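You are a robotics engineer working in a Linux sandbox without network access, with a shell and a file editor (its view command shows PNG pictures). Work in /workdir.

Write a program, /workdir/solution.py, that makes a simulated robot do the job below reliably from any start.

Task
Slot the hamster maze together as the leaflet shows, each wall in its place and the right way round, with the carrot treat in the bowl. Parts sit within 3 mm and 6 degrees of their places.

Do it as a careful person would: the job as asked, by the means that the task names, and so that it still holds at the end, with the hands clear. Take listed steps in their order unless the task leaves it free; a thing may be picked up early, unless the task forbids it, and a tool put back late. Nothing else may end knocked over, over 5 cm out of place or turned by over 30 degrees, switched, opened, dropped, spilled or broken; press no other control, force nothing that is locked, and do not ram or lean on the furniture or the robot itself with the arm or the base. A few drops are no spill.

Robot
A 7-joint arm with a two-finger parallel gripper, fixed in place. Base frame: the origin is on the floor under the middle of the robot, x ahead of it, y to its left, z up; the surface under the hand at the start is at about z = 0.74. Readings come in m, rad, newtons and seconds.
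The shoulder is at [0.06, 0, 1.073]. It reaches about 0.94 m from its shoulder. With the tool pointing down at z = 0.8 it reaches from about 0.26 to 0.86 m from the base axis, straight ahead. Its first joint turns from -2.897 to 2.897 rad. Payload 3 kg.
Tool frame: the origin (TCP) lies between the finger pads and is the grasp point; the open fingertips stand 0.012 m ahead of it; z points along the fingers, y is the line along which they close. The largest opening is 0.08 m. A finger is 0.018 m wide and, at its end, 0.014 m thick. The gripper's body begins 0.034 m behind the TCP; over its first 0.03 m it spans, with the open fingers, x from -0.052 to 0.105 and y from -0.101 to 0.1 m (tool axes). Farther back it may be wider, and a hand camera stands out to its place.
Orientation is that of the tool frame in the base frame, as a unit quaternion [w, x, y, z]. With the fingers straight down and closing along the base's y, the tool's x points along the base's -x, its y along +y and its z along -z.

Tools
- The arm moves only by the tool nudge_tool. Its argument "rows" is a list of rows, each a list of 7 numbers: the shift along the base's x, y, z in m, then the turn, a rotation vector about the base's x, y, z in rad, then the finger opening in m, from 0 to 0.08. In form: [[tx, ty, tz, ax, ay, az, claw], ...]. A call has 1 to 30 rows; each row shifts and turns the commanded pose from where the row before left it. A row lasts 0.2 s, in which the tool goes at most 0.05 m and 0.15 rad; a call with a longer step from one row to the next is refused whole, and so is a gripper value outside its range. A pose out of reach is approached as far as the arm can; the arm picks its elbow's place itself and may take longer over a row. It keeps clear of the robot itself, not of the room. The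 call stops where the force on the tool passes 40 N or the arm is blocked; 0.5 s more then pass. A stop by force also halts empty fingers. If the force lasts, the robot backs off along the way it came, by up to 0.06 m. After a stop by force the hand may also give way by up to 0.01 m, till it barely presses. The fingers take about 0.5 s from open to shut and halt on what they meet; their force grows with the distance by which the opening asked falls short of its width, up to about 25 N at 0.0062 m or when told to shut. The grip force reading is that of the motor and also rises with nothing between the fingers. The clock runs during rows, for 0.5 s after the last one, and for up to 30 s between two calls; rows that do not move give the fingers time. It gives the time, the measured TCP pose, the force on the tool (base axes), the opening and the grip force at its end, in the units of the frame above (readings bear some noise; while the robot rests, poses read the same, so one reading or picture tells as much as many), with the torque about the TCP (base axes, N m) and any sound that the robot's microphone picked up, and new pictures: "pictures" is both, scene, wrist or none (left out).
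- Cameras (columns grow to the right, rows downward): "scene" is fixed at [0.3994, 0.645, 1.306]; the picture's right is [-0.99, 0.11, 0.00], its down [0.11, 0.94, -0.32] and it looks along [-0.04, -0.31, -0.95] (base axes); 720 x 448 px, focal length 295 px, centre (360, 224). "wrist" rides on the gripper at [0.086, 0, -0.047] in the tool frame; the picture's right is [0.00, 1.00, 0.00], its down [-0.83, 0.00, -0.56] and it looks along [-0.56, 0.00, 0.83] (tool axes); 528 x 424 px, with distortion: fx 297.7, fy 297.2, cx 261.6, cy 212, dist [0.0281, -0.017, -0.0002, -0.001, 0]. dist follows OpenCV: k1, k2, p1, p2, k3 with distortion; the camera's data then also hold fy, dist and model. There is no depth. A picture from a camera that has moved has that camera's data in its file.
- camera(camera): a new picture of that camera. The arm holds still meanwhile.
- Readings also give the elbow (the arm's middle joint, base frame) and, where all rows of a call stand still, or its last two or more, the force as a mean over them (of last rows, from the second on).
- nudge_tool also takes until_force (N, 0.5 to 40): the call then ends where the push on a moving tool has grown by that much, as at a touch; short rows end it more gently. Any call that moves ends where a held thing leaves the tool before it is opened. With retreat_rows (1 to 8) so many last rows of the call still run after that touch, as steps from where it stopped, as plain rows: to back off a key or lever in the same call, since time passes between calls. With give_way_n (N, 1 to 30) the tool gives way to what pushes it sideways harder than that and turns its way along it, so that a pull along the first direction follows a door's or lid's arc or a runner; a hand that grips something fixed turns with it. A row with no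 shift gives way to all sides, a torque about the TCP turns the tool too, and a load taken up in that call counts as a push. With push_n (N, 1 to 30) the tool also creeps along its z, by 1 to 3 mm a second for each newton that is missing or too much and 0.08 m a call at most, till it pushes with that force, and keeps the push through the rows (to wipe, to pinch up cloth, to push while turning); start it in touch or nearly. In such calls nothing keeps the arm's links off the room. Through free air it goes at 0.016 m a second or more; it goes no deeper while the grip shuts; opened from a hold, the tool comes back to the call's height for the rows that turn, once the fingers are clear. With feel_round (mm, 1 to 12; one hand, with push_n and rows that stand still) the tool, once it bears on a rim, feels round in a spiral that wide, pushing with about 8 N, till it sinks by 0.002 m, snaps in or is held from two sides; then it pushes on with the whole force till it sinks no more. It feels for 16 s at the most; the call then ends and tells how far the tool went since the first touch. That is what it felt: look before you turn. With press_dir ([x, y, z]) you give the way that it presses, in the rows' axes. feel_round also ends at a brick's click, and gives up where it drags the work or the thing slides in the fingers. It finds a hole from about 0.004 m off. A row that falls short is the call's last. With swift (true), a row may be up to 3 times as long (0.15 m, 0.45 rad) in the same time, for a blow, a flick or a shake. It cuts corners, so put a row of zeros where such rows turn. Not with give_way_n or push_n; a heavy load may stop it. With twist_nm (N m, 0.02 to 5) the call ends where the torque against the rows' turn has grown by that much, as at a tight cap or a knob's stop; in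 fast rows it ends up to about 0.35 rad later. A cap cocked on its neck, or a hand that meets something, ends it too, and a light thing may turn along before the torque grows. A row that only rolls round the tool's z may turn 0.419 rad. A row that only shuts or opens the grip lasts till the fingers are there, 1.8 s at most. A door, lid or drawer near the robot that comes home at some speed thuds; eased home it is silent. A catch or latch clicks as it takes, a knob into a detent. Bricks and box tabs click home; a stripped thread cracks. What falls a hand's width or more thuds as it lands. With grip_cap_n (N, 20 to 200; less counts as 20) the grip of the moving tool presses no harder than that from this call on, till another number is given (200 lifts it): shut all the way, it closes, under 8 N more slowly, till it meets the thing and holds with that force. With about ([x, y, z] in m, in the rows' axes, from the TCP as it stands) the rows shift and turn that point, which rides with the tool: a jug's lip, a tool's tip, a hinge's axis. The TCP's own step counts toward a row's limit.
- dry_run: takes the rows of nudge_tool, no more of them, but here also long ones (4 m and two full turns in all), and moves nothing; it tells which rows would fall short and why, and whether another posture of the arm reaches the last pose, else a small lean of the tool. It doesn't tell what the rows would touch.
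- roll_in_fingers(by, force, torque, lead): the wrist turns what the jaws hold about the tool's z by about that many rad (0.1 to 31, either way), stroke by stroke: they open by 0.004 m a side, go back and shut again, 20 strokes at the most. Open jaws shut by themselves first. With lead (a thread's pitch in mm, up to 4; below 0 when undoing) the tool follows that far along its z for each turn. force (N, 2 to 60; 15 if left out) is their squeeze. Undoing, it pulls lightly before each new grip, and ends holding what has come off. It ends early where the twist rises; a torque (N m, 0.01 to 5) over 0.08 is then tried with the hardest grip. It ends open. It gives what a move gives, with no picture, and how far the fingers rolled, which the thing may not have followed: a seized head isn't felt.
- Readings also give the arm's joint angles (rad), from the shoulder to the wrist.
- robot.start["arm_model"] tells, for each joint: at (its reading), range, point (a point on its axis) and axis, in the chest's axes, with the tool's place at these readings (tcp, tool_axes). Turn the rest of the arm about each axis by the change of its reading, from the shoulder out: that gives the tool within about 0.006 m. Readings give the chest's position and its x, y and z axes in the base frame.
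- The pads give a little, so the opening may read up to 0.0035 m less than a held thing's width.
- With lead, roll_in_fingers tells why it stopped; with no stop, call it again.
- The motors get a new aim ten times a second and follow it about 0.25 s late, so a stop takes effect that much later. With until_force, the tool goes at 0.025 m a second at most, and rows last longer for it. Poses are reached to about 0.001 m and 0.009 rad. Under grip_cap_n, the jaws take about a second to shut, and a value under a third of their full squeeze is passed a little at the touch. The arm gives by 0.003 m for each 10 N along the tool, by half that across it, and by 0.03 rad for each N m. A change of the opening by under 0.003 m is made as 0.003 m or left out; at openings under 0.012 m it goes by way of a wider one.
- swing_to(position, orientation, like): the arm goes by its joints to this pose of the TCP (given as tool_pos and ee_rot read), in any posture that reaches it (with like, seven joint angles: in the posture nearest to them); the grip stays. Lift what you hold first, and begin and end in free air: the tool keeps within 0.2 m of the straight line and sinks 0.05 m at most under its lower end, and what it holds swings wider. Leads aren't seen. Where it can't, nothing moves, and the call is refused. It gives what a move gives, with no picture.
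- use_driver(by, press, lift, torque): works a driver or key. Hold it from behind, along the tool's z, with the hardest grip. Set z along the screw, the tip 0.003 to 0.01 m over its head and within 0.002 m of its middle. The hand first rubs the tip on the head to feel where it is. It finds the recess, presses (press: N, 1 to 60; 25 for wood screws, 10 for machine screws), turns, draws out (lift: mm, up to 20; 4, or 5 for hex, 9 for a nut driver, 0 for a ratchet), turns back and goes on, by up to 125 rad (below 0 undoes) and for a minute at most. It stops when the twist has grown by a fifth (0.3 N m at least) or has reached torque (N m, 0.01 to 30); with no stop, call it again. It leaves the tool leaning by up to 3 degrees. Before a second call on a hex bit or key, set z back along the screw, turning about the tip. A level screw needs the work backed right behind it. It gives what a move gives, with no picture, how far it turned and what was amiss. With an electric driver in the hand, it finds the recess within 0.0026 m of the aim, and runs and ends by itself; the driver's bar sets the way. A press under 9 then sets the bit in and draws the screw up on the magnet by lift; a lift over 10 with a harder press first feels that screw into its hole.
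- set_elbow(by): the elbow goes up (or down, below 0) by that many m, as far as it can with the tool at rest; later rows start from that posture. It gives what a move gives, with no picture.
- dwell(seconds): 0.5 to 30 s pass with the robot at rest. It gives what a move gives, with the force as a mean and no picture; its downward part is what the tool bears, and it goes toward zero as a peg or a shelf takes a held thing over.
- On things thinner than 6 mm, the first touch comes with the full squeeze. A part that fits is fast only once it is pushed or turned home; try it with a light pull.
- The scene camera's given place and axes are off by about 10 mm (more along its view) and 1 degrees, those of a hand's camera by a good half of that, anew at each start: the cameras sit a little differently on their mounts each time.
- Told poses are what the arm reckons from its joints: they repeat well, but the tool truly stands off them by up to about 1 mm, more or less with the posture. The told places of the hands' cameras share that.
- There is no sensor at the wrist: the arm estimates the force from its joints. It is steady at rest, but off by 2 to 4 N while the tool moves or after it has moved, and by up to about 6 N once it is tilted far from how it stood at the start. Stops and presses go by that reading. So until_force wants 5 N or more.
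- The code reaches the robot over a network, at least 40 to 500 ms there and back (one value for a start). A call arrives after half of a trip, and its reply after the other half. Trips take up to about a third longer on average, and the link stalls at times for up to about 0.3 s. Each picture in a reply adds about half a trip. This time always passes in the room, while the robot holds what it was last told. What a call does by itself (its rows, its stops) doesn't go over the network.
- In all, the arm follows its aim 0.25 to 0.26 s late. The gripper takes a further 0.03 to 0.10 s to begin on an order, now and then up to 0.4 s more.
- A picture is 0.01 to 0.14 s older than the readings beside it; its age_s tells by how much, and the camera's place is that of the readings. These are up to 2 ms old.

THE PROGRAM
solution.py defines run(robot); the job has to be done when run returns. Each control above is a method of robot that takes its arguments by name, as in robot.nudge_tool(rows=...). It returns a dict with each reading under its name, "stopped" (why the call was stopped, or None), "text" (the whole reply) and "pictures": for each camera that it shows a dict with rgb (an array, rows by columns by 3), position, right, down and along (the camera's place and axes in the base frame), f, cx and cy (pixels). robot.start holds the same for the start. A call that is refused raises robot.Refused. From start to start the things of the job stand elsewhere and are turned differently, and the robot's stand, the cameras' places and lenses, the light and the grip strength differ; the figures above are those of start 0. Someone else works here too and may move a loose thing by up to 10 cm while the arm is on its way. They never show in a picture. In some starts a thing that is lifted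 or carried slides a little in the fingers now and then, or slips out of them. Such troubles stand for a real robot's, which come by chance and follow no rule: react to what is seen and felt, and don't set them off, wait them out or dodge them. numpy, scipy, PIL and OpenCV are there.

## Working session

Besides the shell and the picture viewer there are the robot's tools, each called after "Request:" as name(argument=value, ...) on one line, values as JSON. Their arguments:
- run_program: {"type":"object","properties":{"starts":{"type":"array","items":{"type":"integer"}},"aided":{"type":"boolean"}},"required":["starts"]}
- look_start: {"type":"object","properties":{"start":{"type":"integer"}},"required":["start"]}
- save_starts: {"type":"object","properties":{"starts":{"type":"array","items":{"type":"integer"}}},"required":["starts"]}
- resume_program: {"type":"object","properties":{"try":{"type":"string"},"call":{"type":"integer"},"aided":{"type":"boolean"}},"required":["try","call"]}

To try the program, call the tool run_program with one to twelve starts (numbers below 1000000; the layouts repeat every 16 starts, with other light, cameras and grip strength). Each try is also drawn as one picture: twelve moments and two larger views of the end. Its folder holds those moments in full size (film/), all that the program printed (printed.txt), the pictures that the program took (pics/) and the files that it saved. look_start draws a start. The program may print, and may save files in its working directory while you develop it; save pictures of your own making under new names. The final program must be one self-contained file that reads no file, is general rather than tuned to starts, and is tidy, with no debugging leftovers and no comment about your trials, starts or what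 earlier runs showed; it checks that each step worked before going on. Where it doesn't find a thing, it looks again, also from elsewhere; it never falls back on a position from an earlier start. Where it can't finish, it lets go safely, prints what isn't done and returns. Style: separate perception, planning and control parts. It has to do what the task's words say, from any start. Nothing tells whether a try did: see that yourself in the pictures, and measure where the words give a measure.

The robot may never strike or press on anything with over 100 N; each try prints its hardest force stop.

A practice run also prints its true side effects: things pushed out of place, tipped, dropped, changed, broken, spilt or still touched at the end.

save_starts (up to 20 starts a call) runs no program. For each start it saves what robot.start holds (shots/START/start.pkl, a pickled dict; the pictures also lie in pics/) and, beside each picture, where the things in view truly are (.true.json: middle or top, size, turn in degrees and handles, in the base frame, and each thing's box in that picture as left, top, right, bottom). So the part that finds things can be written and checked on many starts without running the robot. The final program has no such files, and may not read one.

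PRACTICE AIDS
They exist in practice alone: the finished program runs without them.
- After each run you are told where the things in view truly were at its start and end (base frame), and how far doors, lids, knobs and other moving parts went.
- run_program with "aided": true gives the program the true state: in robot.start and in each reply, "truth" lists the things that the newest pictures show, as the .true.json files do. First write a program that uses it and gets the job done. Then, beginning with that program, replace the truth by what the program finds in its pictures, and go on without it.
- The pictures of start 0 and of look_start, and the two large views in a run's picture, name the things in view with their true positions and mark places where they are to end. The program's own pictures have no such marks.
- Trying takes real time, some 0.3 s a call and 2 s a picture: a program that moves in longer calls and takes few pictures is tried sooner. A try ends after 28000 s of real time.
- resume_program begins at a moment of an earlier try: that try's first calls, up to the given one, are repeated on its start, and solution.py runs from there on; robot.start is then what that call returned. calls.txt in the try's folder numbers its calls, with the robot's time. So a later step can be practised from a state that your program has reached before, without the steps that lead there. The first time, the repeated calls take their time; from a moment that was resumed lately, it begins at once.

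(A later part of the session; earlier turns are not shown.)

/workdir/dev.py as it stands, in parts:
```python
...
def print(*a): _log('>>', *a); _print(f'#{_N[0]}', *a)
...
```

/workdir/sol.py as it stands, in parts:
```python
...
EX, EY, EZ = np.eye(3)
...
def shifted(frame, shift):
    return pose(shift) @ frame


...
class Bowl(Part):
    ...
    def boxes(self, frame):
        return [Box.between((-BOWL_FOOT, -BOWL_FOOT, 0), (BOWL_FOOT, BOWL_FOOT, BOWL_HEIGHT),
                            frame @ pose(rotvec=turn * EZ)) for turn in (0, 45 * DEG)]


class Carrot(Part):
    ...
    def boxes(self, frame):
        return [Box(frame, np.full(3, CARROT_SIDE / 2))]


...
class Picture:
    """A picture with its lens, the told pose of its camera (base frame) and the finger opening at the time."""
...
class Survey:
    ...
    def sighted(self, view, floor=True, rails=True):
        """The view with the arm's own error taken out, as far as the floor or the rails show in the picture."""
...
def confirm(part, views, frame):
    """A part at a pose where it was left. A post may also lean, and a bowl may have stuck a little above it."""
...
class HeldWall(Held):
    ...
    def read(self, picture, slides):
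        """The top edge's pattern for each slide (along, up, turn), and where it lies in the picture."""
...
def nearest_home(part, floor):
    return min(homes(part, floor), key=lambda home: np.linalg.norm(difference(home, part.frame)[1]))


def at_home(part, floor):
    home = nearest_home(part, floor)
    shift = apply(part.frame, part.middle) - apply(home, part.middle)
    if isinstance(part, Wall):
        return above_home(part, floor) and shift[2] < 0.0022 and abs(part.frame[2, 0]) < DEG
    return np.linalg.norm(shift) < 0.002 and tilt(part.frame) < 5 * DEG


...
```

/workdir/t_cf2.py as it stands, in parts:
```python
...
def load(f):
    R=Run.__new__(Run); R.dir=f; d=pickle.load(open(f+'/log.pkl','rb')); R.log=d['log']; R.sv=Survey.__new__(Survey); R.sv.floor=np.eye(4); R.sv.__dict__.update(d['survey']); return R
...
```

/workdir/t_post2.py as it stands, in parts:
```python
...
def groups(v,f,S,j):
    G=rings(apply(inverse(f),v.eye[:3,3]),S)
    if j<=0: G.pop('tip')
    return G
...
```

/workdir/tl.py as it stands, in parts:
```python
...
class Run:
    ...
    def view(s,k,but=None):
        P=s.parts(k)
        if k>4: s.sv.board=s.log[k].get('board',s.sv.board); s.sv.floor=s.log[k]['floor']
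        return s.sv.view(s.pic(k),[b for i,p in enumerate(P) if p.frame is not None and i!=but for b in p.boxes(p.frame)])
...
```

```bash
cd /workdir && cat src/60_arm.py && sed -n 1,330p src/70_job.py
```

```text
# ----------------------------------------------------------------------------------------------
# Control
# ----------------------------------------------------------------------------------------------

class Arm:
    """Moves the tool. Poses and forces are in `frame`: the base frame at first, later the board's."""

    GIVE, TURN_A_ROW = 0.0004, 0.14

    def __init__(self, robot):
        self.robot, self.reply = robot, robot.start
        self.frame = np.eye(4)
        self.commanded = tool_pose(self.reply)
        self.opening = min(self.reply["finger_gap"], 0.08)

    @property
    def tool(self):
        return inverse(self.frame) @ tool_pose(self.reply)

    @property
    def aim(self):
        return inverse(self.frame) @ self.commanded

    @property
    def force(self):
        return self.frame[:3, :3].T @ self.reply.get("mean force", self.reply["contact_force"])

    @property
    def gap(self):
        return self.reply["finger_gap"]

    @property
    def joints(self):
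        return np.array(self.reply["joint angles"])

    def move(self, *poses, pace=0.04, rest=1, **options):
        """Goes straight through the poses at up to `pace` m a row. Returns why it was stopped, or None."""
        rows = []
        for target in poses:
            shift, rotvec = difference(self.frame @ target, self.commanded)
            count = max(1, int(np.ceil(max(np.linalg.norm(shift) / pace, np.linalg.norm(rotvec) / self.TURN_A_ROW))))
            shares = np.r_[0.5, np.ones(count - 1), 0.5] / count if count > 1 else [1.0]
            rows += [[*(share * shift), *(share * rotvec), self.opening] for share in shares]
            self.commanded = self.frame @ target
        rows = np.array(rows + [[0] * 6 + [self.opening]] * rest, float)
        for part in np.array_split(rows, -(-len(rows) // 30)):
            self.reply = self.robot.nudge_tool(rows=part.tolist(), **options)
            stopped = self.reply["stopped"] or ("out of reach" if "out of reach" in self.reply["text"] else None)
            if stopped:
                self.commanded = tool_pose(self.reply)
                if "left the tool" in stopped:
                    raise Trouble("it slipped out of the fingers")
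                return stopped
        return None

    def lower(self, z, force=6.0, pace=0.005):
        """Goes straight down to a height, or until the tool meets something. Returns whether it met something."""
        return bool(self.move(at_height(self.aim, z), pace=pace, until_force=force))

    def rub(self, poses, force):
        """Goes through the poses while it presses down with a steady force."""
        self.move(*poses, push_n=force, press_dir=[0, 0, -1], rest=2)
        self.commanded = shifted(tool_pose(self.reply), -force * self.GIVE * EZ)

    def press(self, force):
        self.rub([self.aim] * 8, force)

    def grip(self, opening):
        self.opening = opening
        return self.move()

    def settle(self):
        """In free air: brings the elbow back up if it has wandered to one side, and the tool to its aim if it has drifted."""
        if abs(self.joints[2]) > 0.7:
            self.reply = self.robot.set_elbow(by=0.2)
        aim, (shift, turn) = self.aim, difference(self.aim, self.tool)
        if np.linalg.norm(shift) > 0.0015 or np.linalg.norm(turn) > 0.7 * DEG:
            self.commanded = tool_pose(self.reply)
            self.move(aim, rest=2)

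    def look(self, camera="wrist"):
        return Picture(self.robot.camera(camera=camera)["pictures"][camera], self.gap)


# ----------------------------------------------------------------------------------------------
# The job
# ----------------------------------------------------------------------------------------------

FLOOR_VIEWS = [viewpoint((0, -0.02, 0), 0.30, 0, -10 * DEG), viewpoint((0.11, -0.04, 0), 0.27, 0, -25 * DEG),
               viewpoint((-0.11, -0.04, 0), 0.27, 0, -25 * DEG), viewpoint((0, -0.02, 0), 0.22, 90 * DEG),
               viewpoint((0, -0.02, 0), 0.22, -45 * DEG)]
RACK_VIEWS = {LONG: camera_at((-0.303, -0.09, 0.235)), CROSS: camera_at((0.14, 0.0, 0.195), -90 * DEG)}
OVERVIEWS = {shape: [viewpoint((x, 0.01, 0), 0.40, 0, lean * DEG, swing * DEG) for lean, swing in ((-3, 16), (-22, -16))]
             for shape, x in ((LONG, -0.15), (CROSS, 0.13))}
SEARCH_PLACES = np.array([(x, y, BOARD_Z) for y in (-0.15, 0.05) for x in (-0.22, 0.17, 0.0, -0.42, 0.38)])
ATTEMPTS = 12
SEATED = 0.0025


class Job:
    def __init__(self, robot):
        self.start = robot.start
        self.arm, self.reach = Arm(robot), Reach(robot.start)
        self.parts, self.done = leaflet_parts(), []
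        self.survey = self.held = None
        self.latest, self.before = {}, {}
        for kind, frames in ((self.walls(LONG), RACKS[LONG]), (self.walls(CROSS), RACKS[CROSS]), (self.posts(), POST_STANDS)):
            for part, frame in zip(kind, frames):
                part.frame = frame

    def walls(self, shape):
        return [part for part in self.parts if isinstance(part, Wall) and part.shape is shape]

    def posts(self):
        return [part for part in self.parts if isinstance(part, Post)]

    def others(self, *parts):
        return [box for other in self.parts if other not in parts and other.frame is not None
                for box in other.boxes(other.frame)]

    def alike(self, post):
        return [wall_box(wall.shape, wall.frame, 0.002) for wall in self.walls(LONG) + self.walls(CROSS) if wall.colour == post.colour]

    def obstacles(self, part=None):
        return fixed_boxes() + self.others(part)

    # Getting about

    def travel(self, goal):
        """Goes up, across and down to a pose, over everything on the board.

        Small parts would roll off the table if they fell far or near its edge. So the bowl and the carrot are
        carried low, and a post over the middle of the board.
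        """
        arm, part = self.arm, self.held and self.held.part
        corners = [arm.aim, goal]
        if isinstance(part, Post) and abs(goal[0, 3] - arm.aim[0, 3]) > 0.05:
            inner = [shifted(tool, max(-0.01 - tool[1, 3], 0) * EY) for tool in corners]
            corners[1:1] = [tool for tool in inner if self.reach.joints(at_height(tool, 0.22)) is not None]
        way = [arm.aim] + [tool for leg in pairwise(corners) for tool in self.reach.route(*leg, 0.015)]
        load = [box for sag in (0, self.held.sag) for box in part.boxes(shifted(self.held.in_hand, sag * EZ))] if part else []
        heights = travel_heights(way, arm.opening, load, self.obstacles(part))
        if isinstance(part, (Bowl, Carrot)):
            way = [at_height(tool, z) for tool, z in zip(way, ndimage.maximum_filter1d(heights, 5))]
        else:
            corners = [at_height(tool, max(heights.max(), tool[2, 3])) for tool in corners]
            way = [corners[0]] + [tool for leg in pairwise(corners) for tool in self.reach.route(*leg)]
        if stopped := arm.move(*way, goal, rest=2):
            raise Trouble(f"the arm was stopped on its way ({stopped})")
        arm.settle()

    def go_to_look(self, tools):
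        """Goes to the first of these poses that can be reached, or near it."""
        for tool in tools:
            tool = self.reach.easy(tool)
            if tool is not None:
                least, = travel_heights([tool], self.arm.opening, [], self.obstacles())
                return self.travel(at_height(tool, max(tool[2, 3], least)))
        raise Trouble("a place to look from is out of reach")

    def look(self, part=None):
        return self.survey.sighted(self.survey.view(self.arm.look(), self.others(part)))

    def look_at(self, point, distance, yaw, part=None, swing=0.0):
        """A view of a point, with the wrist near a given yaw, from where nothing known is in the way if that can be."""
        tools = [viewpoint(point, distance, yaw + turn * DEG, lean * DEG, swing)
                 for lean in (0, -24) for turn in (0, 30, -30, 60, -60, 90, -90)]
        around = point + 0.01 * np.array([EX, -EX, EY, -EY])
        self.go_to_look(sorted(tools, key=lambda tool: hidden(self.others(part), tool @ MOUNT, around).sum()))
        return self.look(part)

    def look_twice(self, part, distance):
        point, yaw = apply(part.frame, part.middle), yaw_of(self.arm.aim)
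        return [self.look_at(point, distance, yaw, part, swing * DEG) for swing in (-20, 20)]

    def overview(self, rack, part=None):
        """Two views of the maze and of a rack, each time from the same places. They also show whether anything has slid."""
        pictures = []
        for tool in OVERVIEWS[rack]:
            self.go_to_look([tool])
            pictures.append(self.arm.look())
        move = self.survey.follow(pictures, self.others(part))
        self.set_board(self.survey.board)
        for placed in self.done:
            placed.frame = move @ placed.frame
        self.latest = {rack: [self.survey.view(picture, self.others(part)) for picture in pictures]}
        return [self.survey.sighted(view) for view in self.latest[rack]]

    # Finding things

    def set_board(self, board):
        self.arm.frame = self.reach.board = board

    def find_maze_floor(self):
        arm = self.arm
        self.set_board(find_board([Picture(self.start["pictures"][name], arm.gap) for name in ("scene", "wrist")], arm.tool))
        for _ in range(3):
            pictures = []
            for tool in FLOOR_VIEWS:
                self.go_to_look([tool, FLOOR_VIEWS[0]])
                pictures.append(arm.look())
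                if len(pictures) == 1:
                    self.set_board(match_floor(pictures[0], arm.frame))
            boards = [arm.frame @ pose(grooves * (GROOVE_Y[1] - GROOVE_Y[0]) * EY) for grooves in (0, -1, 1)]
            self.survey = max((Survey(pictures, board, self.others()) for board in boards), key=lambda survey: survey.quality)
            self.set_board(self.survey.board)
            if self.survey.quality > 0.65:
                return
        raise Trouble("The maze floor was not found.")

    def read_rack(self, shape):
        """Tells which wall stands where in a rack, and which way round."""
        views = self.overview(shape)
        self.go_to_look([RACK_VIEWS[shape]])
        close = self.look()
        walls, slots = self.walls(shape), RACKS[shape]
        colours = np.array([wall_colour(close, shape, slot) for slot in slots])
        misfit = np.linalg.norm(np.array([PAINTS[wall.colour] for wall in walls])[:, None] - colours, axis=2)
        for wall, k in zip(walls, linear_sum_assignment(misfit)[1]):
            wall.frame = slots[k]
        for wall in walls:
            for view in views + [close]:
                view.blockers = self.others(wall) + finger_boxes(view.tool, view.picture.gap, 0.001)
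            wall.frame = right_way_round(wall, close, place_in_slot(views + [close], shape, wall.frame))

    def read_stands(self):
        """Tells which post is in which stand."""
        self.go_to_look([viewpoint(np.mean([stand[:3, 3] for stand in POST_STANDS], axis=0) + 0.066 * EZ, 0.22)])
        view = self.look()
        redness = [hues(view.colours(apply(stand, POST_HEAD_Z * EZ))[0])[0] for stand in POST_STANDS]
        for post in self.posts():
            post.frame = POST_STANDS[(np.argmax if post.colour == "red" else np.argmin)(redness)]

    def find_small(self, part, near):
        """Looks for the bowl, the carrot or a post, first near a point and then all over the board."""
        locate = {Bowl: locate_bowl, Carrot: locate_carrot, Post: locate_post}[type(part)]
        for place in sorted(SEARCH_PLACES, key=lambda place: np.linalg.norm(place - near)):
            views = []
            for swing in (-12, 12) if isinstance(part, Post) else (0,):
                self.go_to_look([viewpoint(place, 0.3 + 0.04 * isinstance(part, Post), swing=swing * DEG)])
                views.append(self.look(part))
            for spot in (head_spots(part, self.alike(part), *views) if isinstance(part, Post) else ground_spots(part, *views))[:3]:
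                close = [self.look_at(spot, 0.18, 30 * DEG, part, swing * DEG) for swing in (-15, 15)]
                frame, share = locate(part, views + close, spot)
                if share > 0.4:
                    return frame
        return None

    def read_slot(self, wall, slot):
        """The pose of a wall that stands in a rack slot."""
        views = self.overview(wall.shape, wall)
        self.go_to_look([RACK_VIEWS[wall.shape]])
        return place_in_slot(views + [self.look(wall)], wall.shape, slot)

    def find_wall(self, wall):
        """Looks for a wall where it came from, and then wherever its paint newly shows."""
        for rack, before in self.before.items():
            views = self.overview(rack, wall)
            if rack is wall.shape and still_there(wall, views, before):
                return self.read_slot(wall, slot_at(wall.rest))
            rough = search_wall(wall, views, before)
            frame = self.look_over(wall, views, rough) if on_table(rough[:3, 3]) else None
            if frame is not None:
                return frame
        return None

    def look_over(self, wall, views, rough):
        """The pose of a wall that is near a rough pose, from these views and closer ones, or None."""
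        for yaw, enough in ((30, 0.65), (-60, 0.45)):
            views += [self.look_at(apply(rough, wall.middle), 0.27, yaw * DEG, wall, swing * DEG) for swing in (-22, 22)]
            frame, share = locate_wall(wall, views, rough)
            if share > enough:
                return frame
        return None

    def find(self, part):
        """Finds a part again, beginning where it was last seen."""
        last, part.frame = part.frame, None
        if last is not None and not isinstance(part, Wall):
            self.overview(LONG)
        near = SEARCH_PLACES[int(isinstance(part, Carrot))] if last is None else apply(last, part.middle)
        part.frame = self.find_wall(part) if isinstance(part, Wall) else self.find_small(part, near)
        if part.frame is None:
            raise Trouble(f"the {part.name} was not found")

    def check(self, part):
        """Looks whether a part is where it was left, and notes its pose. Returns whether it is."""
        if isinstance(part, Carrot):
            bowl = self.parts[0]
            return carrot_in_bowl(part, self.look_at(part.frame[:3, 3], 0.16, yaw_of(self.arm.aim), part), bowl.frame)
        views = self.overview(part.shape, part) if isinstance(part, Wall) else self.look_twice(part, 0.17)
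        frame, share = confirm(part, views, part.frame)
        if share > 0.3:
            part.frame = frame
        return share > 0.3

    # Moving a part

    def clasp(self, part):
        if self.arm.grip(0.0):
            raise Trouble(f"the {part.name} stood in the way of a finger")
        if not part.least_gap < self.arm.gap < 1.5 * part.width:
            raise Trouble(f"the {part.name} is not in the fingers")

    def take(self, part, hold):
        arm, self.latest = self.arm, {}
        arm.opening = open_width(part)
        self.travel(shifted(part.frame @ hold, 0.042 * (part.frame[:3, 2] if isinstance(part, Wall) else EZ)))
        if not isinstance(part, Wall):
            view = self.survey.view(arm.look(), self.others(part))
            if view.shows(box_points(part.boxes(part.frame)[-1], 0.005)).mean() > 0.8:
                frame, share = fit_pose(cues_of(part, [view]), [part.frame], (0.001, 0.001, 0.0003, 0, 0, 0), part.middle)
                if share < 0.3:
                    raise Trouble(f"the {part.name} is no longer where it was")
                part.frame = frame
                arm.move(shifted(frame @ hold, 0.030 * EZ), rest=0)
        if arm.move(part.frame @ hold, pace=0.01, until_force=6):
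            raise Trouble(f"the fingers met something at the {part.name}")
        self.clasp(part)
        if not isinstance(part, Wall):
            part.rest = as_held(part, part.frame, hold)
        self.held = follow(part, self.survey.view(arm.look(), []))
        arm.move(shifted(arm.aim, way_out(part)), pace=0.008, rest=0)

    def sight_load(self):
        """Where the held part is now."""
        part = self.held.part
        if self.arm.gap < part.least_gap:
            raise Trouble("it slipped out of the fingers")
        view = self.survey.view(self.arm.look(), self.others(part))
        if not self.held.measure(view):
            raise Trouble("it slid in the fingers")
        frame = view.tool @ self.held.in_hand
        view.blockers += part.boxes(frame)
        over_floor = ground_level(frame[:3, 3]) == 0
        part.frame = self.survey.sighted(view, floor=over_floor, rails=not over_floor).tool @ self.held.in_hand
        return part.frame

    def bring(self, target, rounds):
        """Moves the held part to a pose, by sight."""
        arm = self.arm
        for _ in range(rounds):
            frame = self.sight_load()
            shift, turn = difference(target, frame)
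            if np.abs(shift[:2]).max() < 0.0003 and np.abs(turn).max() < 0.15 * DEG and abs(shift[2]) < 0.002:
                break
            if arm.move(shifted(turned(arm.aim, turn, frame[:3, 3]), shift), pace=0.015, rest=2, until_force=12):
                raise Trouble("it met something on its way")

    def work_in(self, goal, along, across):
        """Rubs the held part to and fro under a light push so that it drops in."""
        tool, yaw = self.arm.aim, 0.3 * across / 0.1 * isinstance(self.held.part, Wall)
        steps = [(0, across, 0), (along, 0, yaw), (0, -across, 0), (-along, 0, -yaw), (0, across / 2, 0), (0, 0, 0)]
        self.arm.rub([shifted(turned(tool, turn * EZ, goal[:3, 3]), goal[:3, :2] @ (x, y)) for x, y, turn in steps], 5.0)

    def rises(self, goal):
        """How far each lower corner of the held part is above its place."""
        part = self.held.part
        if isinstance(part, Wall):
            return apply(inverse(goal) @ self.sight_load(), np.outer((-1, 1), part.shape.half * EX))[:, 2]
        return np.full(2, (self.arm.tool @ self.held.in_hand)[2, 3] - goal[2, 3])

    def sink(self, goal, entry):
        """Pushes the held part down into its place for as long as it makes headway. Returns its corners' rises."""
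        arm, part = self.arm, self.held.part
        force, rises = 9.0 if isinstance(part, Wall) else 6.0, np.full(2, np.inf)
        for tries_left in (3, 2, 1, 0):
            seated = (goal @ inverse(self.held.in_hand))[2, 3]
            if arm.aim[2, 3] < seated + 0.025 or not arm.lower(seated + 0.008, force):
                arm.lower(seated - 0.005, force, pace=0.002)
            before, rises = rises, self.rises(goal)
            caught_on_end = entry < 0.02 and np.ptp(rises) > 0.004
            stuck = rises.sum() > before.sum() - 0.002 and not caught_on_end
            if rises.max() < SEATED or isinstance(part, Post) or stuck or not tries_left:
                break
            if caught_on_end:
                arm.move(shifted(arm.aim, apply(goal, (0.0012 * np.sign(rises[0] - rises[1]), 0, 0.004)) - goal[:3, 3]), rest=2)
            elif rises.max() < min(entry - 0.004, 0.025):
                self.work_in(goal, 0.0005, 0.0005)
            else:
                self.work_in(goal, 0.0012, 0.0015)
        return rises

    def seat(self, goal, entry):
        """Sets the held part, from above, into a place that it enters by `entry`. Returns the pose it has got to.

        A wall that sticks deep in the other walls' slits is left there, as drawing it out would lift them too.
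        """
        arm, part = self.arm, self.held.part
        hover = shifted(goal, (entry + 0.004) * EZ)
        for offset in np.array([(0, 0, 0), (0, 0, 0), (0, 0.7, 0), (0, -0.7, 0), (1, 0, 0), (-1, 0, 0)]) * MM:
            self.bring(hover @ pose(offset), 3)
            if isinstance(part, Carrot):
                arm.lower((goal @ inverse(self.held.in_hand))[2, 3])
                return goal
            rises = self.sink(goal, entry)
            if rises.max() < (SEATED if isinstance(part, Wall) else entry / 2):
                return goal
            if rises.max() < entry / 3 or rises.min() < SEATED and rises.max() < min(entry, 0.012) - 0.0015:
                return part.frame
            arm.move(shifted(arm.aim, (entry + 0.008 - rises.min()) * EZ), pace=0.01, rest=2)
        if isinstance(part, Wall):
            self.overview(part.shape, part)
        raise Trouble(f"the {part.name} does not go into its place")

    def press_home(self, wall):
        """Presses on a wall that stands too high in its place, at its higher end first, and feels how high it is then."""
        arm, home, rises = self.arm, nearest_home(wall, self.survey.floor), []
        arm.opening = 0.0
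        spots = [(wall.shape.bays[k], 0, wall.shape.height + FINGERTIP) for k in (0, -1)]
        for spot in sorted(spots, key=lambda spot: -apply(wall.frame, spot)[2]):
            top = apply(home, spot)
            tool = min((tool_down(top, yaw * DEG) for yaw in range(-135, 180, 45)),
                       key=lambda tool: strain(shifted(tool, 0.004 * EZ), [0.0], self.obstacles(wall), self.reach)
```

```bash
cd /workdir && sed -n 331,620p src/70_job.py; cat dev.py
```

```text
                       + awkward(tool, self.reach))
            self.travel(at_height(tool, apply(wall.frame, spot)[2] + 0.02))
            arm.lower(top[2] - 0.004, 12.0)
            arm.press(15.0)
            rises.append(arm.tool[2, 3] - top[2])
            arm.move(shifted(arm.aim, 0.02 * EZ), rest=0)
        wall.frame = shifted(home, max(*rises, 0.0) * EZ)

    def straighten(self, post):
        """Sets a post that leans in its hole upright, by shutting the fingers on its head."""
        arm, home = self.arm, nearest_home(post, self.survey.floor)
        yaw = np.arctan2(post.frame[1, 2], post.frame[0, 2])
        tool = min((tool_down(apply(home, POST_HEAD_Z * EZ), yaw + turn) for turn in (0, np.pi)),
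                   key=lambda tool: awkward(tool, self.reach))
        arm.opening = post.width + 0.024
        self.travel(shifted(tool, 0.04 * EZ))
        miss = difference(arm.aim, self.look().tool)[0]
        arm.move(shifted(tool, miss), pace=0.01, until_force=6)
        arm.grip(0.0)
        arm.grip(post.width + LOOSE)
        arm.move(shifted(arm.aim, 0.04 * EZ), pace=0.01, rest=0)
        post.frame = home

    def carry_over(self, goal, height):
        self.travel(shifted(goal, (height + self.held.sag + 0.01) * EZ) @ inverse(self.held.in_hand))

    def release(self, frame):
        arm, part, self.held = self.arm, self.held.part, None
        part.frame = frame
        arm.grip(max(arm.gap, part.width) + LOOSE)
        arm.move(shifted(arm.aim, 0.04 * EZ), pace=0.01, rest=0)

    def plan_home(self, part):
        candidates = [(cost, hold) for cost, hold in holds(part) if in_sight(part, hold)]
        return plan_carry(part, candidates, homes(part, self.survey.floor), self.obstacles(part), self.reach)

    def carry_home(self, part, hold, goal):
        self.take(part, hold)
        self.carry_over(goal, part.entry)
        self.release(self.seat(goal, part.entry))

    def handy_slots(self, wall):
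        """The free rack slots, first those from which a wall can be carried home."""
        return sorted(free_slots(wall, self.others(wall)),
                      key=lambda slot: (self.planned_at(wall, slot, self.plan_home) is None, np.linalg.norm(slot[:2, 3])))

    def rack(self):
        """Stands the held wall in the rack. It is first pressed on a rail, which sets it level in the fingers."""
        arm, wall, depth = self.arm, self.held.part, RAIL_Z - BOARD_Z
        for along, in_hand, slot in product((0, 0.02, -0.02), (self.held.in_hand, self.held.gripped), self.handy_slots(wall)):
            self.held.in_hand, hold, slot = in_hand, inverse(in_hand), slot @ pose(along * EX)
            if strain(slot @ hold, [wall.width + LOOSE], self.obstacles(wall), self.reach) < np.inf:
                break
        else:
            raise Trouble(f"no slot can be reached with the {wall.name}")
        on_rail = slot @ pose((0, np.mean(RAIL_SIDES), depth))
        self.carry_over(on_rail, 0.0)
        arm.lower((on_rail @ hold)[2, 3] - 0.012, 6.0)
        arm.press(10.0)
        view = self.survey.view(arm.look(), [])
        wall.frame = on_rail
        self.held = follow(wall, view)
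        arm.move(shifted(arm.aim, 0.008 * EZ), pace=0.008, rest=2)
        self.seat(slot, depth)
        self.release(slot)
        wall.frame = self.read_slot(wall, slot)

    def set_down(self):
        """Lowers the held part where it is until it rests on something, and lets go."""
        arm = self.arm
        arm.lower((at_height(self.held.part.home, TABLE_Z) @ inverse(self.held.in_hand))[2, 3], 5.0)
        self.release(arm.tool @ self.held.in_hand)

    def let_go(self):
        """Frees the hand after a mishap. Returns whether the part's place is known afterwards."""
        arm, part = self.arm, self.held and self.held.part
        try:
            if isinstance(part, Wall) and part.least_gap < arm.gap < 1.5 * part.width:
                self.rack()
                return True
            if part and arm.gap > part.least_gap:
                if not isinstance(part, Wall):
                    self.carry_over(part.rest, part.entry)
                self.set_down()
        except Trouble as trouble:
            print(f"{part.name}: {trouble}")
            if self.held and arm.gap > part.least_gap:
                self.set_down()
        if self.held:
            part.frame, self.held = arm.tool @ self.held.in_hand, None
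        arm.grip(min(arm.gap + 0.02, WIDE_OPEN))
        arm.move(at_height(arm.aim, max(arm.aim[2, 3], 0.16)))
        return False

    def planned_at(self, part, frame, plan):
        """The plan that there would be for a part if it were at another pose."""
        frame, part.frame = part.frame, frame
        result = plan(part)
        part.frame = frame
        return result

    def rake(self, part, plan):
        """Slides a small part to a place for which there is a plan, with a post that then goes back where it was."""
        arm = self.arm
        post = min((post for post in self.posts() if post is not part),
                   key=lambda post: np.linalg.norm(post.frame[:3, 3] - part.frame[:3, 3]))
        obstacles = fixed_boxes() + self.others(part, post)
        rakes = list(islice(plan_rakes(part, post, obstacles, self.reach), 12))
        if not rakes:
            raise Trouble(f"the {part.name} can't be reached")
        hold, way, end = next((rake for rake in rakes if self.planned_at(part, rake[2], plan)), rakes[0])
        self.take(post, hold)
        self.carry_over(way[0], BOWL_HEIGHT)
        self.bring(shifted(way[0], (BOWL_HEIGHT + 0.01) * EZ), 2)
        if not arm.lower((way[0] @ inverse(self.held.in_hand))[2, 3]):
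            arm.move(*(shifted(arm.aim, frame[:3, 3] - way[0][:3, 3]) for frame in way[1:]), pace=0.03, until_force=7)
            part.frame = end
        self.carry_over(post.rest, post.entry)
        self.release(self.seat(post.rest, post.entry + 0.002))

    def rearrange(self, part, plan):
        """Puts a part down anew as planned, or first slides it to where that can be done."""
        planned = plan(part)
        if planned:
            hold, goal = planned
            self.take(part, hold)
            self.travel(shifted(goal @ inverse(self.held.in_hand), 0.015 * EZ))
            self.set_down()
        else:
            self.rake(part, plan)
        return False

    def plan_pinch(self, wall):
        return plan_pinch(wall, free_slots(wall, self.others(wall)), self.obstacles(wall), self.reach)

    def plan_lifting(self, wall, holds_of):
        @cache
        def places():
            return [place for place in trestle_places(wall, self.survey.floor) if self.planned_at(wall, place, self.plan_pinch)]

        obstacles = self.obstacles(wall)
        return plan_lifting(holds_of(wall, obstacles), places, obstacles, self.reach) if lying(wall.frame) else None

    def lift_clear(self):
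        arm, wall = self.arm, self.held.part
        raised = shifted(arm.aim, 0.015 * EZ)
        aside = way_up(raised, arm.gap, wall_box(wall.shape, self.held.in_hand), self.obstacles(wall))
        if arm.move(raised, shifted(raised, aside + 0.005 * EZ), pace=0.008, until_force=6):
            raise Trouble(f"the {wall.name} is caught on something")

    def pinch(self, wall, tool, opening, hold):
        """Takes a fallen wall by its faces and stands it in the rack. It comes into line with the fingers as they rise."""
        arm = self.arm
        arm.opening = opening
        self.travel(shifted(tool, 0.04 * wall.frame[:3, 2]))
        if arm.move(tool, pace=0.01, until_force=6):
            raise Trouble(f"the fingers met something at the {wall.name}")
        arm.grip(0.0)
        arm.move(shifted(tool, 0.015 * EZ), pace=0.008)
        if arm.move(shifted(arm.aim, -wall.shape.height * tool[2, 2] * EZ), pace=0.01, until_force=6):
            raise Trouble(f"the {wall.name} is caught on something")
        self.clasp(wall)
        self.held = Held(wall, inverse(hold))
        self.lift_clear()
        self.rack()

    def lay_on_trestle(self, wall, tool, hold, width, place):
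        """Lifts a lying wall by its edges onto the standing walls, where it can be taken by its faces."""
        arm = self.arm
        arm.opening = edge_opening(width)
        self.travel(shifted(tool, 0.04 * EZ))
        tool = shifted(tool, difference(arm.aim, self.look(wall).tool)[0])
        if arm.move(shifted(tool, 0.008 * EZ), pace=0.01, until_force=6):
            raise Trouble(f"the fingers met something at the {wall.name}")
        arm.lower(tool[2, 3] - 0.006, 5.0, pace=0.001)
        arm.grip(0.0)
        if abs(arm.gap - width) > 0.005:
            raise Trouble(f"the {wall.name} is not in the fingers")
        self.held = Held(wall, inverse(hold))
        arm.move(shifted(arm.aim, 0.008 * EZ), pace=0.008)
        self.lift_clear()
        self.carry_over(place, 0.0)
        self.set_down()
        self.follow_up(wall)

    def shove(self, wall, first, last, end):
        """Pushes a fallen wall along with the shut fingers."""
        arm = self.arm
        arm.opening = 0.0
        self.travel(shifted(first, 0.04 * EZ))
        arm.move(first, last, pace=0.008, until_force=5)
        wall.frame = shifted(end, difference(arm.aim, last)[0] * (1, 1, 0))
        arm.move(shifted(arm.aim, 0.003 * unit(first[:3, 3] - last[:3, 3])), shifted(arm.aim, 0.04 * EZ), pace=0.01, rest=0)
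        self.follow_up(wall)

    def follow_up(self, wall):
        frame = self.look_over(wall, self.overview(wall.shape, wall), wall.frame)
        if frame is None:
            raise Trouble(f"the {wall.name} is not where it was put")
        wall.frame = frame

    def rescue(self, wall):
        """Takes one step toward standing a fallen wall in its rack again: by the surest means, or a shove that allows it."""
        if CROSS not in self.before:
            self.before[CROSS] = self.overview(CROSS, wall)
        self.latest, shoves = {}, plan_shoves(wall, self.obstacles(wall), self.reach)
        for plan, act in ((self.plan_pinch, self.pinch), (partial(self.plan_lifting, holds_of=edge_holds), self.lay_on_trestle),
                          (partial(self.plan_lifting, holds_of=slit_holds), self.lay_on_trestle)):
            if planned := plan(wall):
                return act(wall, *planned)
            for shove in shoves:
                if self.planned_at(wall, shove[2], plan):
                    return self.shove(wall, *shove)
        others = self.others(wall)
        shoves = [shove for shove in shoves if openness(wall, shove[2], others) > openness(wall, wall.frame, others) + 0.005]
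        if not shoves:
            raise Trouble(f"the {wall.name} can't be reached")
        self.shove(wall, *max(shoves, key=lambda shove: openness(wall, shove[2], others)))

    def advance(self, part):
        """Takes one step toward bringing a part home. Returns whether its place is known afterwards."""
        obstacles = self.obstacles(part)
        if isinstance(part, (Wall, Post)) and above_home(part, self.survey.floor):
            (self.press_home if isinstance(part, Wall) else self.straighten)(part)
            return self.check(part)
        if isinstance(part, Wall):
            if slot_at(part.frame) is None:
                self.rescue(part)
                return True
            self.before, part.rest = {part.shape: self.latest.get(part.shape) or self.overview(part.shape)}, part.frame
        if isinstance(part, Bowl) and tilt(part.frame) > 50 * DEG:
            return self.rearrange(part, lambda bowl: plan_tipping(bowl, obstacles, self.reach))
        if plan := self.plan_home(part):
            self.carry_home(part, *plan)
            return self.check(part)
        if isinstance(part, Post):
            places = [place for place in resting_places(part, obstacles) if self.planned_at(part, place, self.plan_home)]
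            return self.rearrange(part, lambda post: plan_carry(post, holds(post), places, obstacles, self.reach))
        if not isinstance(part, Wall):
            self.rake(part, self.plan_home)
            return False
        plan = plan_carry(part, holds(part), self.handy_slots(part)[:1], obstacles, self.reach)
        if not plan:
            raise Trouble(f"the {part.name} can't be reached")
        self.take(part, plan[0])
        self.rack()
        return True

    def fit(self, part):
        """Brings a part home, whatever happens to it on the way. Returns whether it is there."""
        known = part.frame is not None
        for _ in range(ATTEMPTS):
            try:
                if not known:
                    self.find(part)
                if at_home(part, self.survey.floor):
                    return True
                known = self.advance(part)
            except Trouble as trouble:
                print(f"{part.name}: {trouble}")
                known = self.let_go()
                if part.frame is None:
                    break
        return False

    def prepare(self):
        self.find_maze_floor()
        for shape in (CROSS, LONG):
            self.read_rack(shape)
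        self.read_stands()

    def build(self):
        self.prepare()
        for part in self.parts:
            if part not in self.done:
                if not self.fit(part):
                    break
                self.done.append(part)
        self.go_to_look(FLOOR_VIEWS)


def run(robot):
    job = Job(robot)
    try:
        job.build()
    except Trouble as trouble:
        print(trouble)
    left = [part.name for part in job.parts if part not in job.done]
    print(f"Not in place: {', '.join(left)}." if left else "The maze is complete.")


# ---- development log (not part of the final program)
import pickle as _pickle, time as _time, base64 as _b64, traceback as _tb
np.set_printoptions(precision=1, suppress=True, linewidth=190)
_BEFORE = [None]; _LAST = [0]; _STATE = {}; _RESUME = None; _LOG = []; _JOB = [None]; _N = [0]; _TXT = []; _TRUTH = {}; _SUM = []
_print = print
def _log(*a): _TXT.append(' '.join(str(x) for x in a))
def print(*a): _log('>>', *a); _print(f'#{_N[0]}', *a)
def _r(T, ref=None):
    d, r = difference(T, np.eye(4) if ref is None else ref); return f"{d*1000} {r/DEG}"
def _truth(part):
    arm = _JOB[0].arm; reply = arm.robot.last
    c = [t for t in reply.get('truth') or [] if all(w in t['name'] for w in part.name.split()) and 'centre' in t]
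    if not c or part.frame is None: return ''
    ref = apply(part.frame, part.middle)
    t = min(c, key=lambda t: np.linalg.norm(apply(inverse(arm.frame), t['centre']) - ref))
    return f"TRUE c{apply(inverse(arm.frame), t['centre'])*1000} yaw {t['yaw']-np.arctan2(arm.frame[1,0],arm.frame[0,0])/DEG:.0f} tilt {t['tilt']} z{(np.array(t['foot_top_z'])-.765)*1000}"
def _p(part, frame=None):
    frame = part.frame if frame is None else frame
    if frame is None: return 'None'
    return f"c{apply(frame, part.middle)*1000} yaw {np.arctan2(frame[1,0],frame[0,0])/DEG:.1f} roll {np.arctan2(frame[2,1],frame[2,2])/DEG:.1f} pitch {-np.arcsin(frame[2,0])/DEG:.1f}"
class _Robot:
    def __init__(self, robot):
        self._r = robot; self.start = robot.start; self.last = {}; self.Refused = robot.Refused
        if _RESUME: self.start = {**_pickle.loads(_b64.b64decode(_RESUME))['start'], **robot.start}
    def __getattr__(self, name):
        f = getattr(self._r, name)
        def call(**k):
            job = _JOB[0]
            _STATE[_N[0]] = dict(frames=[(p.frame, p.rest, p in job.done) for p in job.parts], held=job.held is not None, floor=job.survey and job.survey.floor, before=_BEFORE[0], board=job.arm.frame)
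            rep = f(**k); _N[0] += 1
            if name == 'camera':
                self.last = rep
                d = {c: {**p, 'rgb': cv2.imencode('.png', np.asarray(p['rgb'], np.uint8))[1]} for c, p in rep['pictures'].items()}
                _LOG.append(dict(n=_N[0], pictures=d, truth=rep.get('truth'), gap=job.arm.gap, held=job.held and (job.held.part.name, job.held.in_hand), frames=[(p.name, p.frame) for p in job.parts], floor=job.survey and job.survey.floor, board=job.arm.frame))
                _LAST[0] = len(_LOG) - 1
            elif name != 'dry_run':
                A = job.arm; T = inverse(A.frame) @ tool_pose(rep)
                extra = [l[:100] for l in rep['text'].split('\n') if 'sound' in l or 'hear' in l or 'reach' in l]
                _log(f"   #{_N[0]} {name[:5]} t{rep['clock']:.0f} at{T[:3,3]*1000} off{_r(T, A.aim)} F{A.frame[:3,:3].T@rep['contact_force']} gap {rep['finger_gap']*1000:.1f} q3 {rep['joint angles'][2]:.2f}", ('TOUCH' if 'changed by as much' in (rep['stopped'] or '') else (rep['stopped'] or '').replace('stopped in ','')[:45]), *extra)
            return rep
        return call
def _wrap(cls, name, after=None, before=None):
    f = cls[name] if isinstance(cls, dict) else getattr(cls, name)
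    def g(self, *a, **k):
        if before: before(self, *a, **k)
        r = f(self, *a, **k)
        if after: after(self, r, *a, **k)
        return r
    if isinstance(cls, dict): cls[name] = g
    else: setattr(cls, name, g)
def _after_measure(self, r, view): _log(f"  pic{len(_LOG)-1} measure {self.share:.2f} {r} slid {_r(self.in_hand, self.gripped)}")
_wrap(HeldRound, 'measure', _after_measure); _wrap(HeldWall, 'measure', _after_measure)
_wrap(Job, 'sight_load', lambda self, r: _log('  sight', _p(self.held.part), _truth(self.held.part)))
def _before_fit(self, part): _log(f'== {part.name} (call {_N[0]})'); _SUM.append(_N[0])
_wrap(Job, 'overview', lambda self, r, *a: _log(f' overview pics {len(_LOG)-2} {len(_LOG)-1}'))
_wrap(Job, 'fit', before=_before_fit)
_wrap(Job, 'take', before=lambda self, part, hold: _log(f" take {_p(part)} hold {hold[:3,3]*1000} lean {np.arcsin(-hold[2,0])/DEG:.0f}", _truth(part)))
_wrap(Job, 'find', lambda self, r, part: _log(f" found pic{len(_LOG)-1} {_p(part)}", _truth(part)))
_wrap(globals(), 'confirm', lambda part, r, *a: _log(f" confirm pic{len(_LOG)-1} {part.name} {r[1]:.2f} {_p(part, r[0])}", _truth(part)))
for _f in ('locate_bowl', 'locate_carrot', 'locate_post'):
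    _wrap(globals(), _f, lambda part, r, *a: _log(f" locate pic{len(_LOG)-1} {r[1]:.2f} {_p(part, r[0])}"))
_wrap(globals(), 'carrot_in_bowl', lambda part, r, *a: _log(f" carrot in bowl pic{len(_LOG)-1} {r}", _truth(part)))
_wrap(Job, 'find_maze_floor', lambda self, r: _log('board', _r(self.survey.board), 'quality', round(self.survey.quality, 2), 'mount', _r(self.survey.mount, MOUNT)))
_wrap(Job, 'read_rack', lambda self, r, shape: _log('rack', [(w.colour, np.round(w.frame[:2, 3] * 1000, 1).tolist(), round(np.arctan2(w.frame[1,0], w.frame[0,0]) / DEG)) for w in self.walls(shape)]))
def _init(self, r, robot):
    _JOB[0] = self
    if _RESUME:
        st = _pickle.loads(_b64.b64decode(_RESUME)); _N[0] = st['call']
        self.survey = Survey.__new__(Survey); self.survey.__dict__.update(st['survey']); self.set_board(self.survey.board)
        for p, (f, rest, d) in zip(self.parts, st['frames']):
            p.frame, p.rest = f, rest
            if d: self.done.append(p)
        self.prepare = lambda: None
        if st.get('before'):
            k = next(k for k, p in enumerate(self.parts) if p not in self.done); w = self.parts[k]; w.rest = st['before']['frames'][k][0]
            pics = [Picture({**l['pictures']['wrist'], 'rgb': cv2.imdecode(l['pictures']['wrist']['rgb'], 1)}, l['gap']) for l in st['before']['logs']]
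            self.before = {w.shape: [self.survey.view(p, self.others(w)) for p in pics]}
_wrap(Job, '__init__', _init)
_wrap(Survey, 'slid_to', lambda self, r, views, last, o: r is last or _log(' ' + o.__name__[:5], 'moved', _r(r)))
_wrap(globals(), 'place_in_slot', lambda views, r, *a: _log(f" in slot pic{len(_LOG)-1} {r[:3,3]*1000}"))
_wrap(Job, 'rises', lambda self, r, goal: _log('  rises', r * 1000))
_wrap(Job, 'press_home', lambda self, r, wall: _log(' pressed', _p(wall)))
_wrap(Job, 'rack', before=lambda self: _log(' rack'))
_run = run
def run(robot):
    t0 = _time.time()
    try: _run(_Robot(robot))
    except Exception: print(_tb.format_exc()[-700:])
    finally:
        sv = _JOB[0].survey
        _pickle.dump(dict(start={k: _JOB[0].start[k] for k in ('arm_model', 'chest position')}, log=_LOG, state=_STATE, survey=sv and dict(board=sv.board, mount=sv.mount, edge_bias=sv.edge_bias)), open('log.pkl', 'wb'))
        open('log.txt', 'w').write('\n'.join(_TXT) + '\n')
        _print('calls', np.diff(_SUM + [_N[0]]).tolist(), 'pics', len(_LOG), 'real', round(_time.time() - t0))
_wrap(Job, 'rake', lambda self, r, part, plan: _log(' raked', _p(part)), before=lambda self, part, plan: _log(' rake', _p(part)))
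_wrap(globals(), 'search_wall', lambda w, r, *a: _log(f' search pic{len(_LOG)-1} {_p(w, r)}'))
_wrap(globals(), 'locate_wall', lambda w, r, *a: _log(f' locate pic{len(_LOG)-1} {r[1]:.2f} {_p(w, r[0])}'))
_wrap(Job, 'pinch', before=lambda self, wall, tool, o, hold: _log(' pinch', _p(wall), _truth(wall), f"hold{hold[:3,3]*1000} roll {np.arccos(-tool[2,2])/DEG:.0f}"))
_wrap(Job, 'lay_on_trestle', before=lambda self, wall, t, h, w, p: _log(' trestle', _r(t), f"hold{h[:3,3]*1000} width {w*1000:.0f} tilt {np.arccos(min(1,abs(h[1,2])))/DEG:.0f} to {_p(wall, p)}"))
_wrap(globals(), 'way_up', lambda t, r, *a: r.any() and _log(' aside', r * 1000))
_wrap(Job, 'shove', before=lambda self, wall, a, b, end: _log(' shove', _p(wall), 'to', _p(wall, end), 'tool', _r(a)))
```

```bash
cd /workdir && cat t_cf2.py ed.py lg.sh; python -m pyflakes sol.py 2>&1 | head; awk 'length > 130 {print FILENAME": "FNR": "length}' src/*.py; ls runs | tail -14; nproc
```

```text
from tl import *
import re
def load(f):
    R=Run.__new__(Run); R.dir=f; d=pickle.load(open(f+'/log.pkl','rb')); R.log=d['log']; R.sv=Survey.__new__(Survey); R.sv.floor=np.eye(4); R.sv.__dict__.update(d['survey']); return R
if __name__=='__main__':
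  for f in sorted(glob.glob('runs/021_start*')):
    txt=open(f+'/log.txt').read(); ms=list(re.finditer(r'confirm pic(\d+) (red|green) post (\S+) c\[(.*?)\]',txt))
    if not ms: continue
    R=load(f)
    for m in ms:
        k=int(m.group(1)); i=11 if m.group(2)=='red' else 12; part=R.parts(k)[i]
        views=[R.sv.sighted(R.view(j,i)) for j in (k-1,k)]; cues=cues_of(part,views); frame=part.home
        leaning=[frame@pose(rotvec=l*DEG) for l in grid(np.arange(-4,4.1,.5),np.arange(-4,4.1,.5),[0])]
        out=[]
        for zs in ([0],range(4,14,2)):
            st=likeliest(cues,leaning,np.outer(zs,MM*EZ),4)
            fr,sh=fit_pose(cues,st,(.0005,.0005,.0005 if zs==[0] else .004,.03,.03,0),np.zeros(3))
            out.append(f"{sh:.2f} {(apply(fr,part.middle)-apply(frame,part.middle))*1000}")
        print(f[-3:],m.group(2)[0],m.group(3),m.group(4)[-6:],'|',*out)
def sub(path, old, new):
    s=open(path).read(); assert s.count(old)==1, (path, old[:60], s.count(old)); open(path,'w').write(s.replace(old,new))
def between(path, start, end, new):
    s=open(path).read(); i=s.index(start); j=s.index(end,i) if end else len(s); open(path,'w').write(s[:i]+new+s[j:])
B,K,S,P,L,A,J=('src/'+n+'.py' for n in '10_base 20_kit 30_see 40_parts 50_plan 60_arm 70_job'.split())
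#!/bin/bash
# lg.sh [try]: short log without moves
d=${1:+runs/$1}; d=${d:-$(ls -d runs/[01]* | tail -1)}
grep -v -E '^   #|^  pic|^  sight|^ overview|^  rises|^ in slot|^ confirm|^ search|^>> fit|^>> Not|^ take' $d/log.txt | sed -E 's/\.[0-9]+([] ])/\1/g; s/ +/ /g; s/ pitch -?0//g' | cut -c1-150
python3.13: No module named pyflakes
src/30_see.py: 346: 131
src/40_parts.py: 203: 134
src/40_parts.py: 365: 135
src/40_parts.py: 385: 131
src/40_parts.py: 388: 135
src/50_plan.py: 136: 135
src/50_plan.py: 168: 132
src/50_plan.py: 298: 131
src/50_plan.py: 332: 131
src/50_plan.py: 376: 134
src/50_plan.py: 378: 135
src/50_plan.py: 388: 132
src/50_plan.py: 408: 136
src/50_plan.py: 446: 137
src/70_job.py: 38: 135
src/70_job.py: 158: 131
042_start134
042_start135
043_start136
043_start137
043_start138
043_start139
043_start140
043_start141
043_start142
043_start143
043_start144
043_start147
043_start149
043_start150
2
```

```bash
cd /workdir && cat tl.py | head -40; cat > t_all.py <<'EOF'
from t_cf2 import *
import sys,time
for f in sorted(glob.glob('runs/043_start*')):
    txt=open(f+'/log.txt').read(); ov=[tuple(map(int,m.groups())) for m in re.finditer(r'overview pics (\d+) (\d+)',txt)]
    R=load(f); a,b=ov[-1]
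    parts=R.parts(len(R.log)-1); now=R.parts(b)
    R.sv.board=R.log[-1]['board']; R.sv.floor=R.log[-1]['floor']
    for p,q in zip(now[:11],parts): p.frame=q.frame
    out=[]; t=time.time()
    for i in range(2,11):
        part=now[i]; others=[bx for o in now if o is not part for bx in o.boxes(o.frame)]
        views=[]
        for j in (a,b):
            l=R.log[j]; pic=Picture({**l['pictures']['wrist'],'rgb':cv2.imdecode(l['pictures']['wrist']['rgb'],1)},l['gap'])
            views.append(R.sv.sighted(R.sv.view(pic,others)))
        fr,sh=confirm(part,views,nearest_home(part,R.sv.floor))
        _,up=confirm(part,views,shifted(nearest_home(part,R.sv.floor),.006*EZ))
        part0=part.frame; part.frame=fr; ok=at_home(part,R.sv.floor); part.frame=part0
        out.append(f"{sh:.2f}/{up:.2f}{'' if ok else '!'}")
    print(f[-3:],*out,round(time.time()-t,1))
EOF
python t_all.py
```

```text
import pickle,json,glob,time,sys,numpy as np
from sol import *
from PIL import Image
np.set_printoptions(precision=2,suppress=True,linewidth=170)
LAY={0:(-127,-614,-45),1:(-127,-714,-45),2:(-127,-564,-90),3:(-177,-664,-45),4:(-277,-664,-45),5:(-227,-664,-45),6:(-227,-664,-45),7:(-177,-664,-45),8:(-227,-664,-45),9:(-127,-614,-45),10:(-177,-614,-45),11:(-127,-614,-45),12:(-127,-664,-45),13:(-77,-614,-90),14:(-227,-614,-45),15:(-127,-614,-45)}
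def trueboard(i):
    x,y,a=LAY[i%16]; return pose((0,0,.765),a*DEG*EZ)@pose((-x*MM,-y*MM,0))
def err(T,ref=np.eye(4)):
    d,r=difference(inverse(ref)@T,np.eye(4)); return np.r_[d*1000,r/DEG]
class Run:
    def __init__(s,name):
        s.dir=glob.glob(f'/workdir/runs/{name}*')[0]; d=pickle.load(open(s.dir+'/log.pkl','rb')); s.log=d['log']
        s.sv=Survey.__new__(Survey); s.sv.floor=np.eye(4); s.sv.__dict__.update(d['survey']); s.start=int(s.dir.split('start')[-1].split('_')[0])
    def pic(s,k):
        e=s.log[k]; p=dict(list(e['pictures'].values())[0]); p['rgb']=cv2.imdecode(p['rgb'],1); return Picture(p,e['gap'])
    def parts(s,k):
        P=leaflet_parts()
        for p,(n,f) in zip(P,s.log[k]['frames']): p.frame=f
        return P
    def view(s,k,but=None):
        P=s.parts(k)
        if k>4: s.sv.board=s.log[k].get('board',s.sv.board); s.sv.floor=s.log[k]['floor']
        return s.sv.view(s.pic(k),[b for i,p in enumerate(P) if p.frame is not None and i!=but for b in p.boxes(p.frame)])
    def truth(s,k,name):
        return [dict(t,c=apply(inverse(s.sv.board),t['centre'])*1000) for t in s.log[k]['truth'] or [] if name in t['name']]
def sheet(ims,out='v/a.png',cols=3,scale=1):
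    ims=[cv2.resize(np.clip(i,0,255).astype(np.uint8),None,fx=scale,fy=scale,interpolation=cv2.INTER_CUBIC if scale>1 else cv2.INTER_AREA) for i in ims]
    h=max(i.shape[0] for i in ims); w=max(i.shape[1] for i in ims); M=np.zeros((h*(-(-len(ims)//cols)),w*min(cols,len(ims)),3),np.uint8)
    for k,i in enumerate(ims): M[k//cols*h:k//cols*h+i.shape[0],k%cols*w:k%cols*w+i.shape[1]]=i if i.ndim==3 else i[...,None]
    Image.fromarray(M).save(out)
def dots(view,pts,im=None,col=(255,0,255),scale=1):
    im=cv2.resize(view.picture.rgb,None,fx=scale,fy=scale,interpolation=cv2.INTER_CUBIC) if im is None else im
    for x,y in (view.picture.project(view.eye,pts)+.5)*scale-.5:
        if 0<=x<im.shape[1]-1 and 0<=y<im.shape[0]-1: im[int(round(y)),int(round(x))]=col
    return im
136 0.73/0.53 0.61/0.42 0.59/0.43 0.59/0.40 0.63/0.43 0.73/0.49 0.69/0.49 0.60/0.54 0.54/0.40 1.3
137 0.68/0.44 0.67/0.36 0.50/0.32 0.46/0.42 0.73/0.54 0.56/0.43 0.57/0.44 0.57/0.55 0.49/0.38 1.2
138 0.66/0.38 0.54/0.36 0.53/0.44 0.45/0.33 0.75/0.55 0.52/0.28 0.53/0.37 0.55/0.36 0.56/0.40 1.1
139 0.72/0.51 0.50/0.37 0.68/0.42 0.51/0.42 0.73/0.56 0.68/0.46 0.54/0.41 0.65/0.48 0.56/0.37 1.2
140 0.74/0.43 0.60/0.35 0.57/0.34 0.53/0.38 0.68/0.49 0.52/0.34 0.57/0.47 0.70/0.63 0.58/0.45 1.2
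141 0.74/0.51 0.60/0.34 0.62/0.42 0.59/0.48 0.73/0.42 0.75/0.45 0.72/0.46 0.61/0.39 0.56/0.41 1.1
142 0.71/0.47 0.56/0.37 0.63/0.36 0.45/0.40 0.72/0.51 0.62/0.41 0.62/0.43 0.70/0.66 0.51/0.37 1.1
143 0.72/0.48 0.48/0.27 0.65/0.33 0.61/0.51 0.80/0.52 0.58/0.40 0.56/0.39 0.68/0.62 0.60/0.38 1.2
144 0.66/0.47 0.58/0.34 0.54/0.34 0.55/0.51 0.77/0.53 0.65/0.45 0.66/0.45 0.65/0.55 0.61/0.49 1.2
147 0.72/0.45 0.47/0.55 0.63/0.41 0.42/0.38 0.77/0.52 0.67/0.44 0.63/0.47 0.59/0.63 0.56/0.45 1.1
149 0.77/0.48 0.55/0.31 0.28/0.31 0.44/0.41 0.69/0.47 0.63/0.38 0.60/0.49 0.54/0.51 0.52/0.33 1.2
150 0.71/0.44 0.48/0.31 0.58/0.37 0.46/0.36 0.83/0.47 0.70/0.48 0.68/0.38 0.61/0.52 0.61/0.31 1.1
```

```bash
cd /workdir && cat > lint.py <<'EOF'
import ast,re,sys
src=open('sol.py').read(); tree=ast.parse(src)
names=[]
for n in ast.walk(tree):
    if isinstance(n,(ast.FunctionDef,ast.ClassDef)): names.append(n.name)
    if isinstance(n,ast.Name) and isinstance(n.ctx,ast.Store) and n.id.isupper(): names.append(n.id)
    if isinstance(n,ast.alias): names.append(n.asname or n.name)
    if isinstance(n,ast.Attribute) and isinstance(n.ctx,ast.Store): names.append(n.attr)
for k in sorted(set(names)):
    if len(re.findall(r'\b'+k+r'\b',src))<2 and not k.startswith('__'): print('unused',k)
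attrs={n.attr for n in ast.walk(tree) if isinstance(n,ast.Attribute) and isinstance(n.ctx,ast.Load)}
for n in ast.walk(tree):
    if isinstance(n,ast.Attribute) and isinstance(n.ctx,ast.Store) and n.attr not in attrs: print('attr never read',n.attr,n.lineno)
for f in ast.walk(tree):
    if isinstance(f,ast.FunctionDef):
        st={n.id for n in ast.walk(f) if isinstance(n,ast.Name) and isinstance(n.ctx,ast.Store)}|{a.arg for a in f.args.args}
        ld={n.id for n in ast.walk(f) if isinstance(n,ast.Name) and isinstance(n.ctx,ast.Load)}
        if st-ld-{'_','self'}: print('local',f.name,st-ld-{'_','self'})
top={n.name for n in tree.body if isinstance(n,(ast.FunctionDef,ast.ClassDef))}
for f in ast.walk(tree):
    if isinstance(f,ast.FunctionDef):
        st={n.id for n in ast.walk(f) if isinstance(n,ast.Name) and isinstance(n.ctx,ast.Store)}|{a.arg for a in f.args.args}
        if st&top: print('shadow',f.name,st&top)
print('long',[(i+1,len(l)) for i,l in enumerate(src.split('\n')) if len(l)>int(sys.argv[1] if sys.argv[1:] else 130)])
EOF
python lint.py; awk '{n[int((length-1)/10)]++} END {for(k=10;k<14;k++) print k*10+1"-"k*10+10, n[k]}' sol.py
```

```text
unused run
local likeliest {'row'}
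local measure {'view'}
shadow find_board {'grid'}
shadow match_floor {'grid'}
shadow read {'slides'}
shadow likeness {'slides'}
shadow best {'slides'}
long [(611, 131), (824, 134), (986, 135), (1006, 131), (1009, 135), (1282, 135), (1314, 132), (1444, 131), (1478, 131), (1522, 134), (1524, 135), (1534, 132), (1554, 136), (1592, 137), (1754, 135), (1874, 131)]
101-110 125
111-120 96
121-130 61
131-140 16
```

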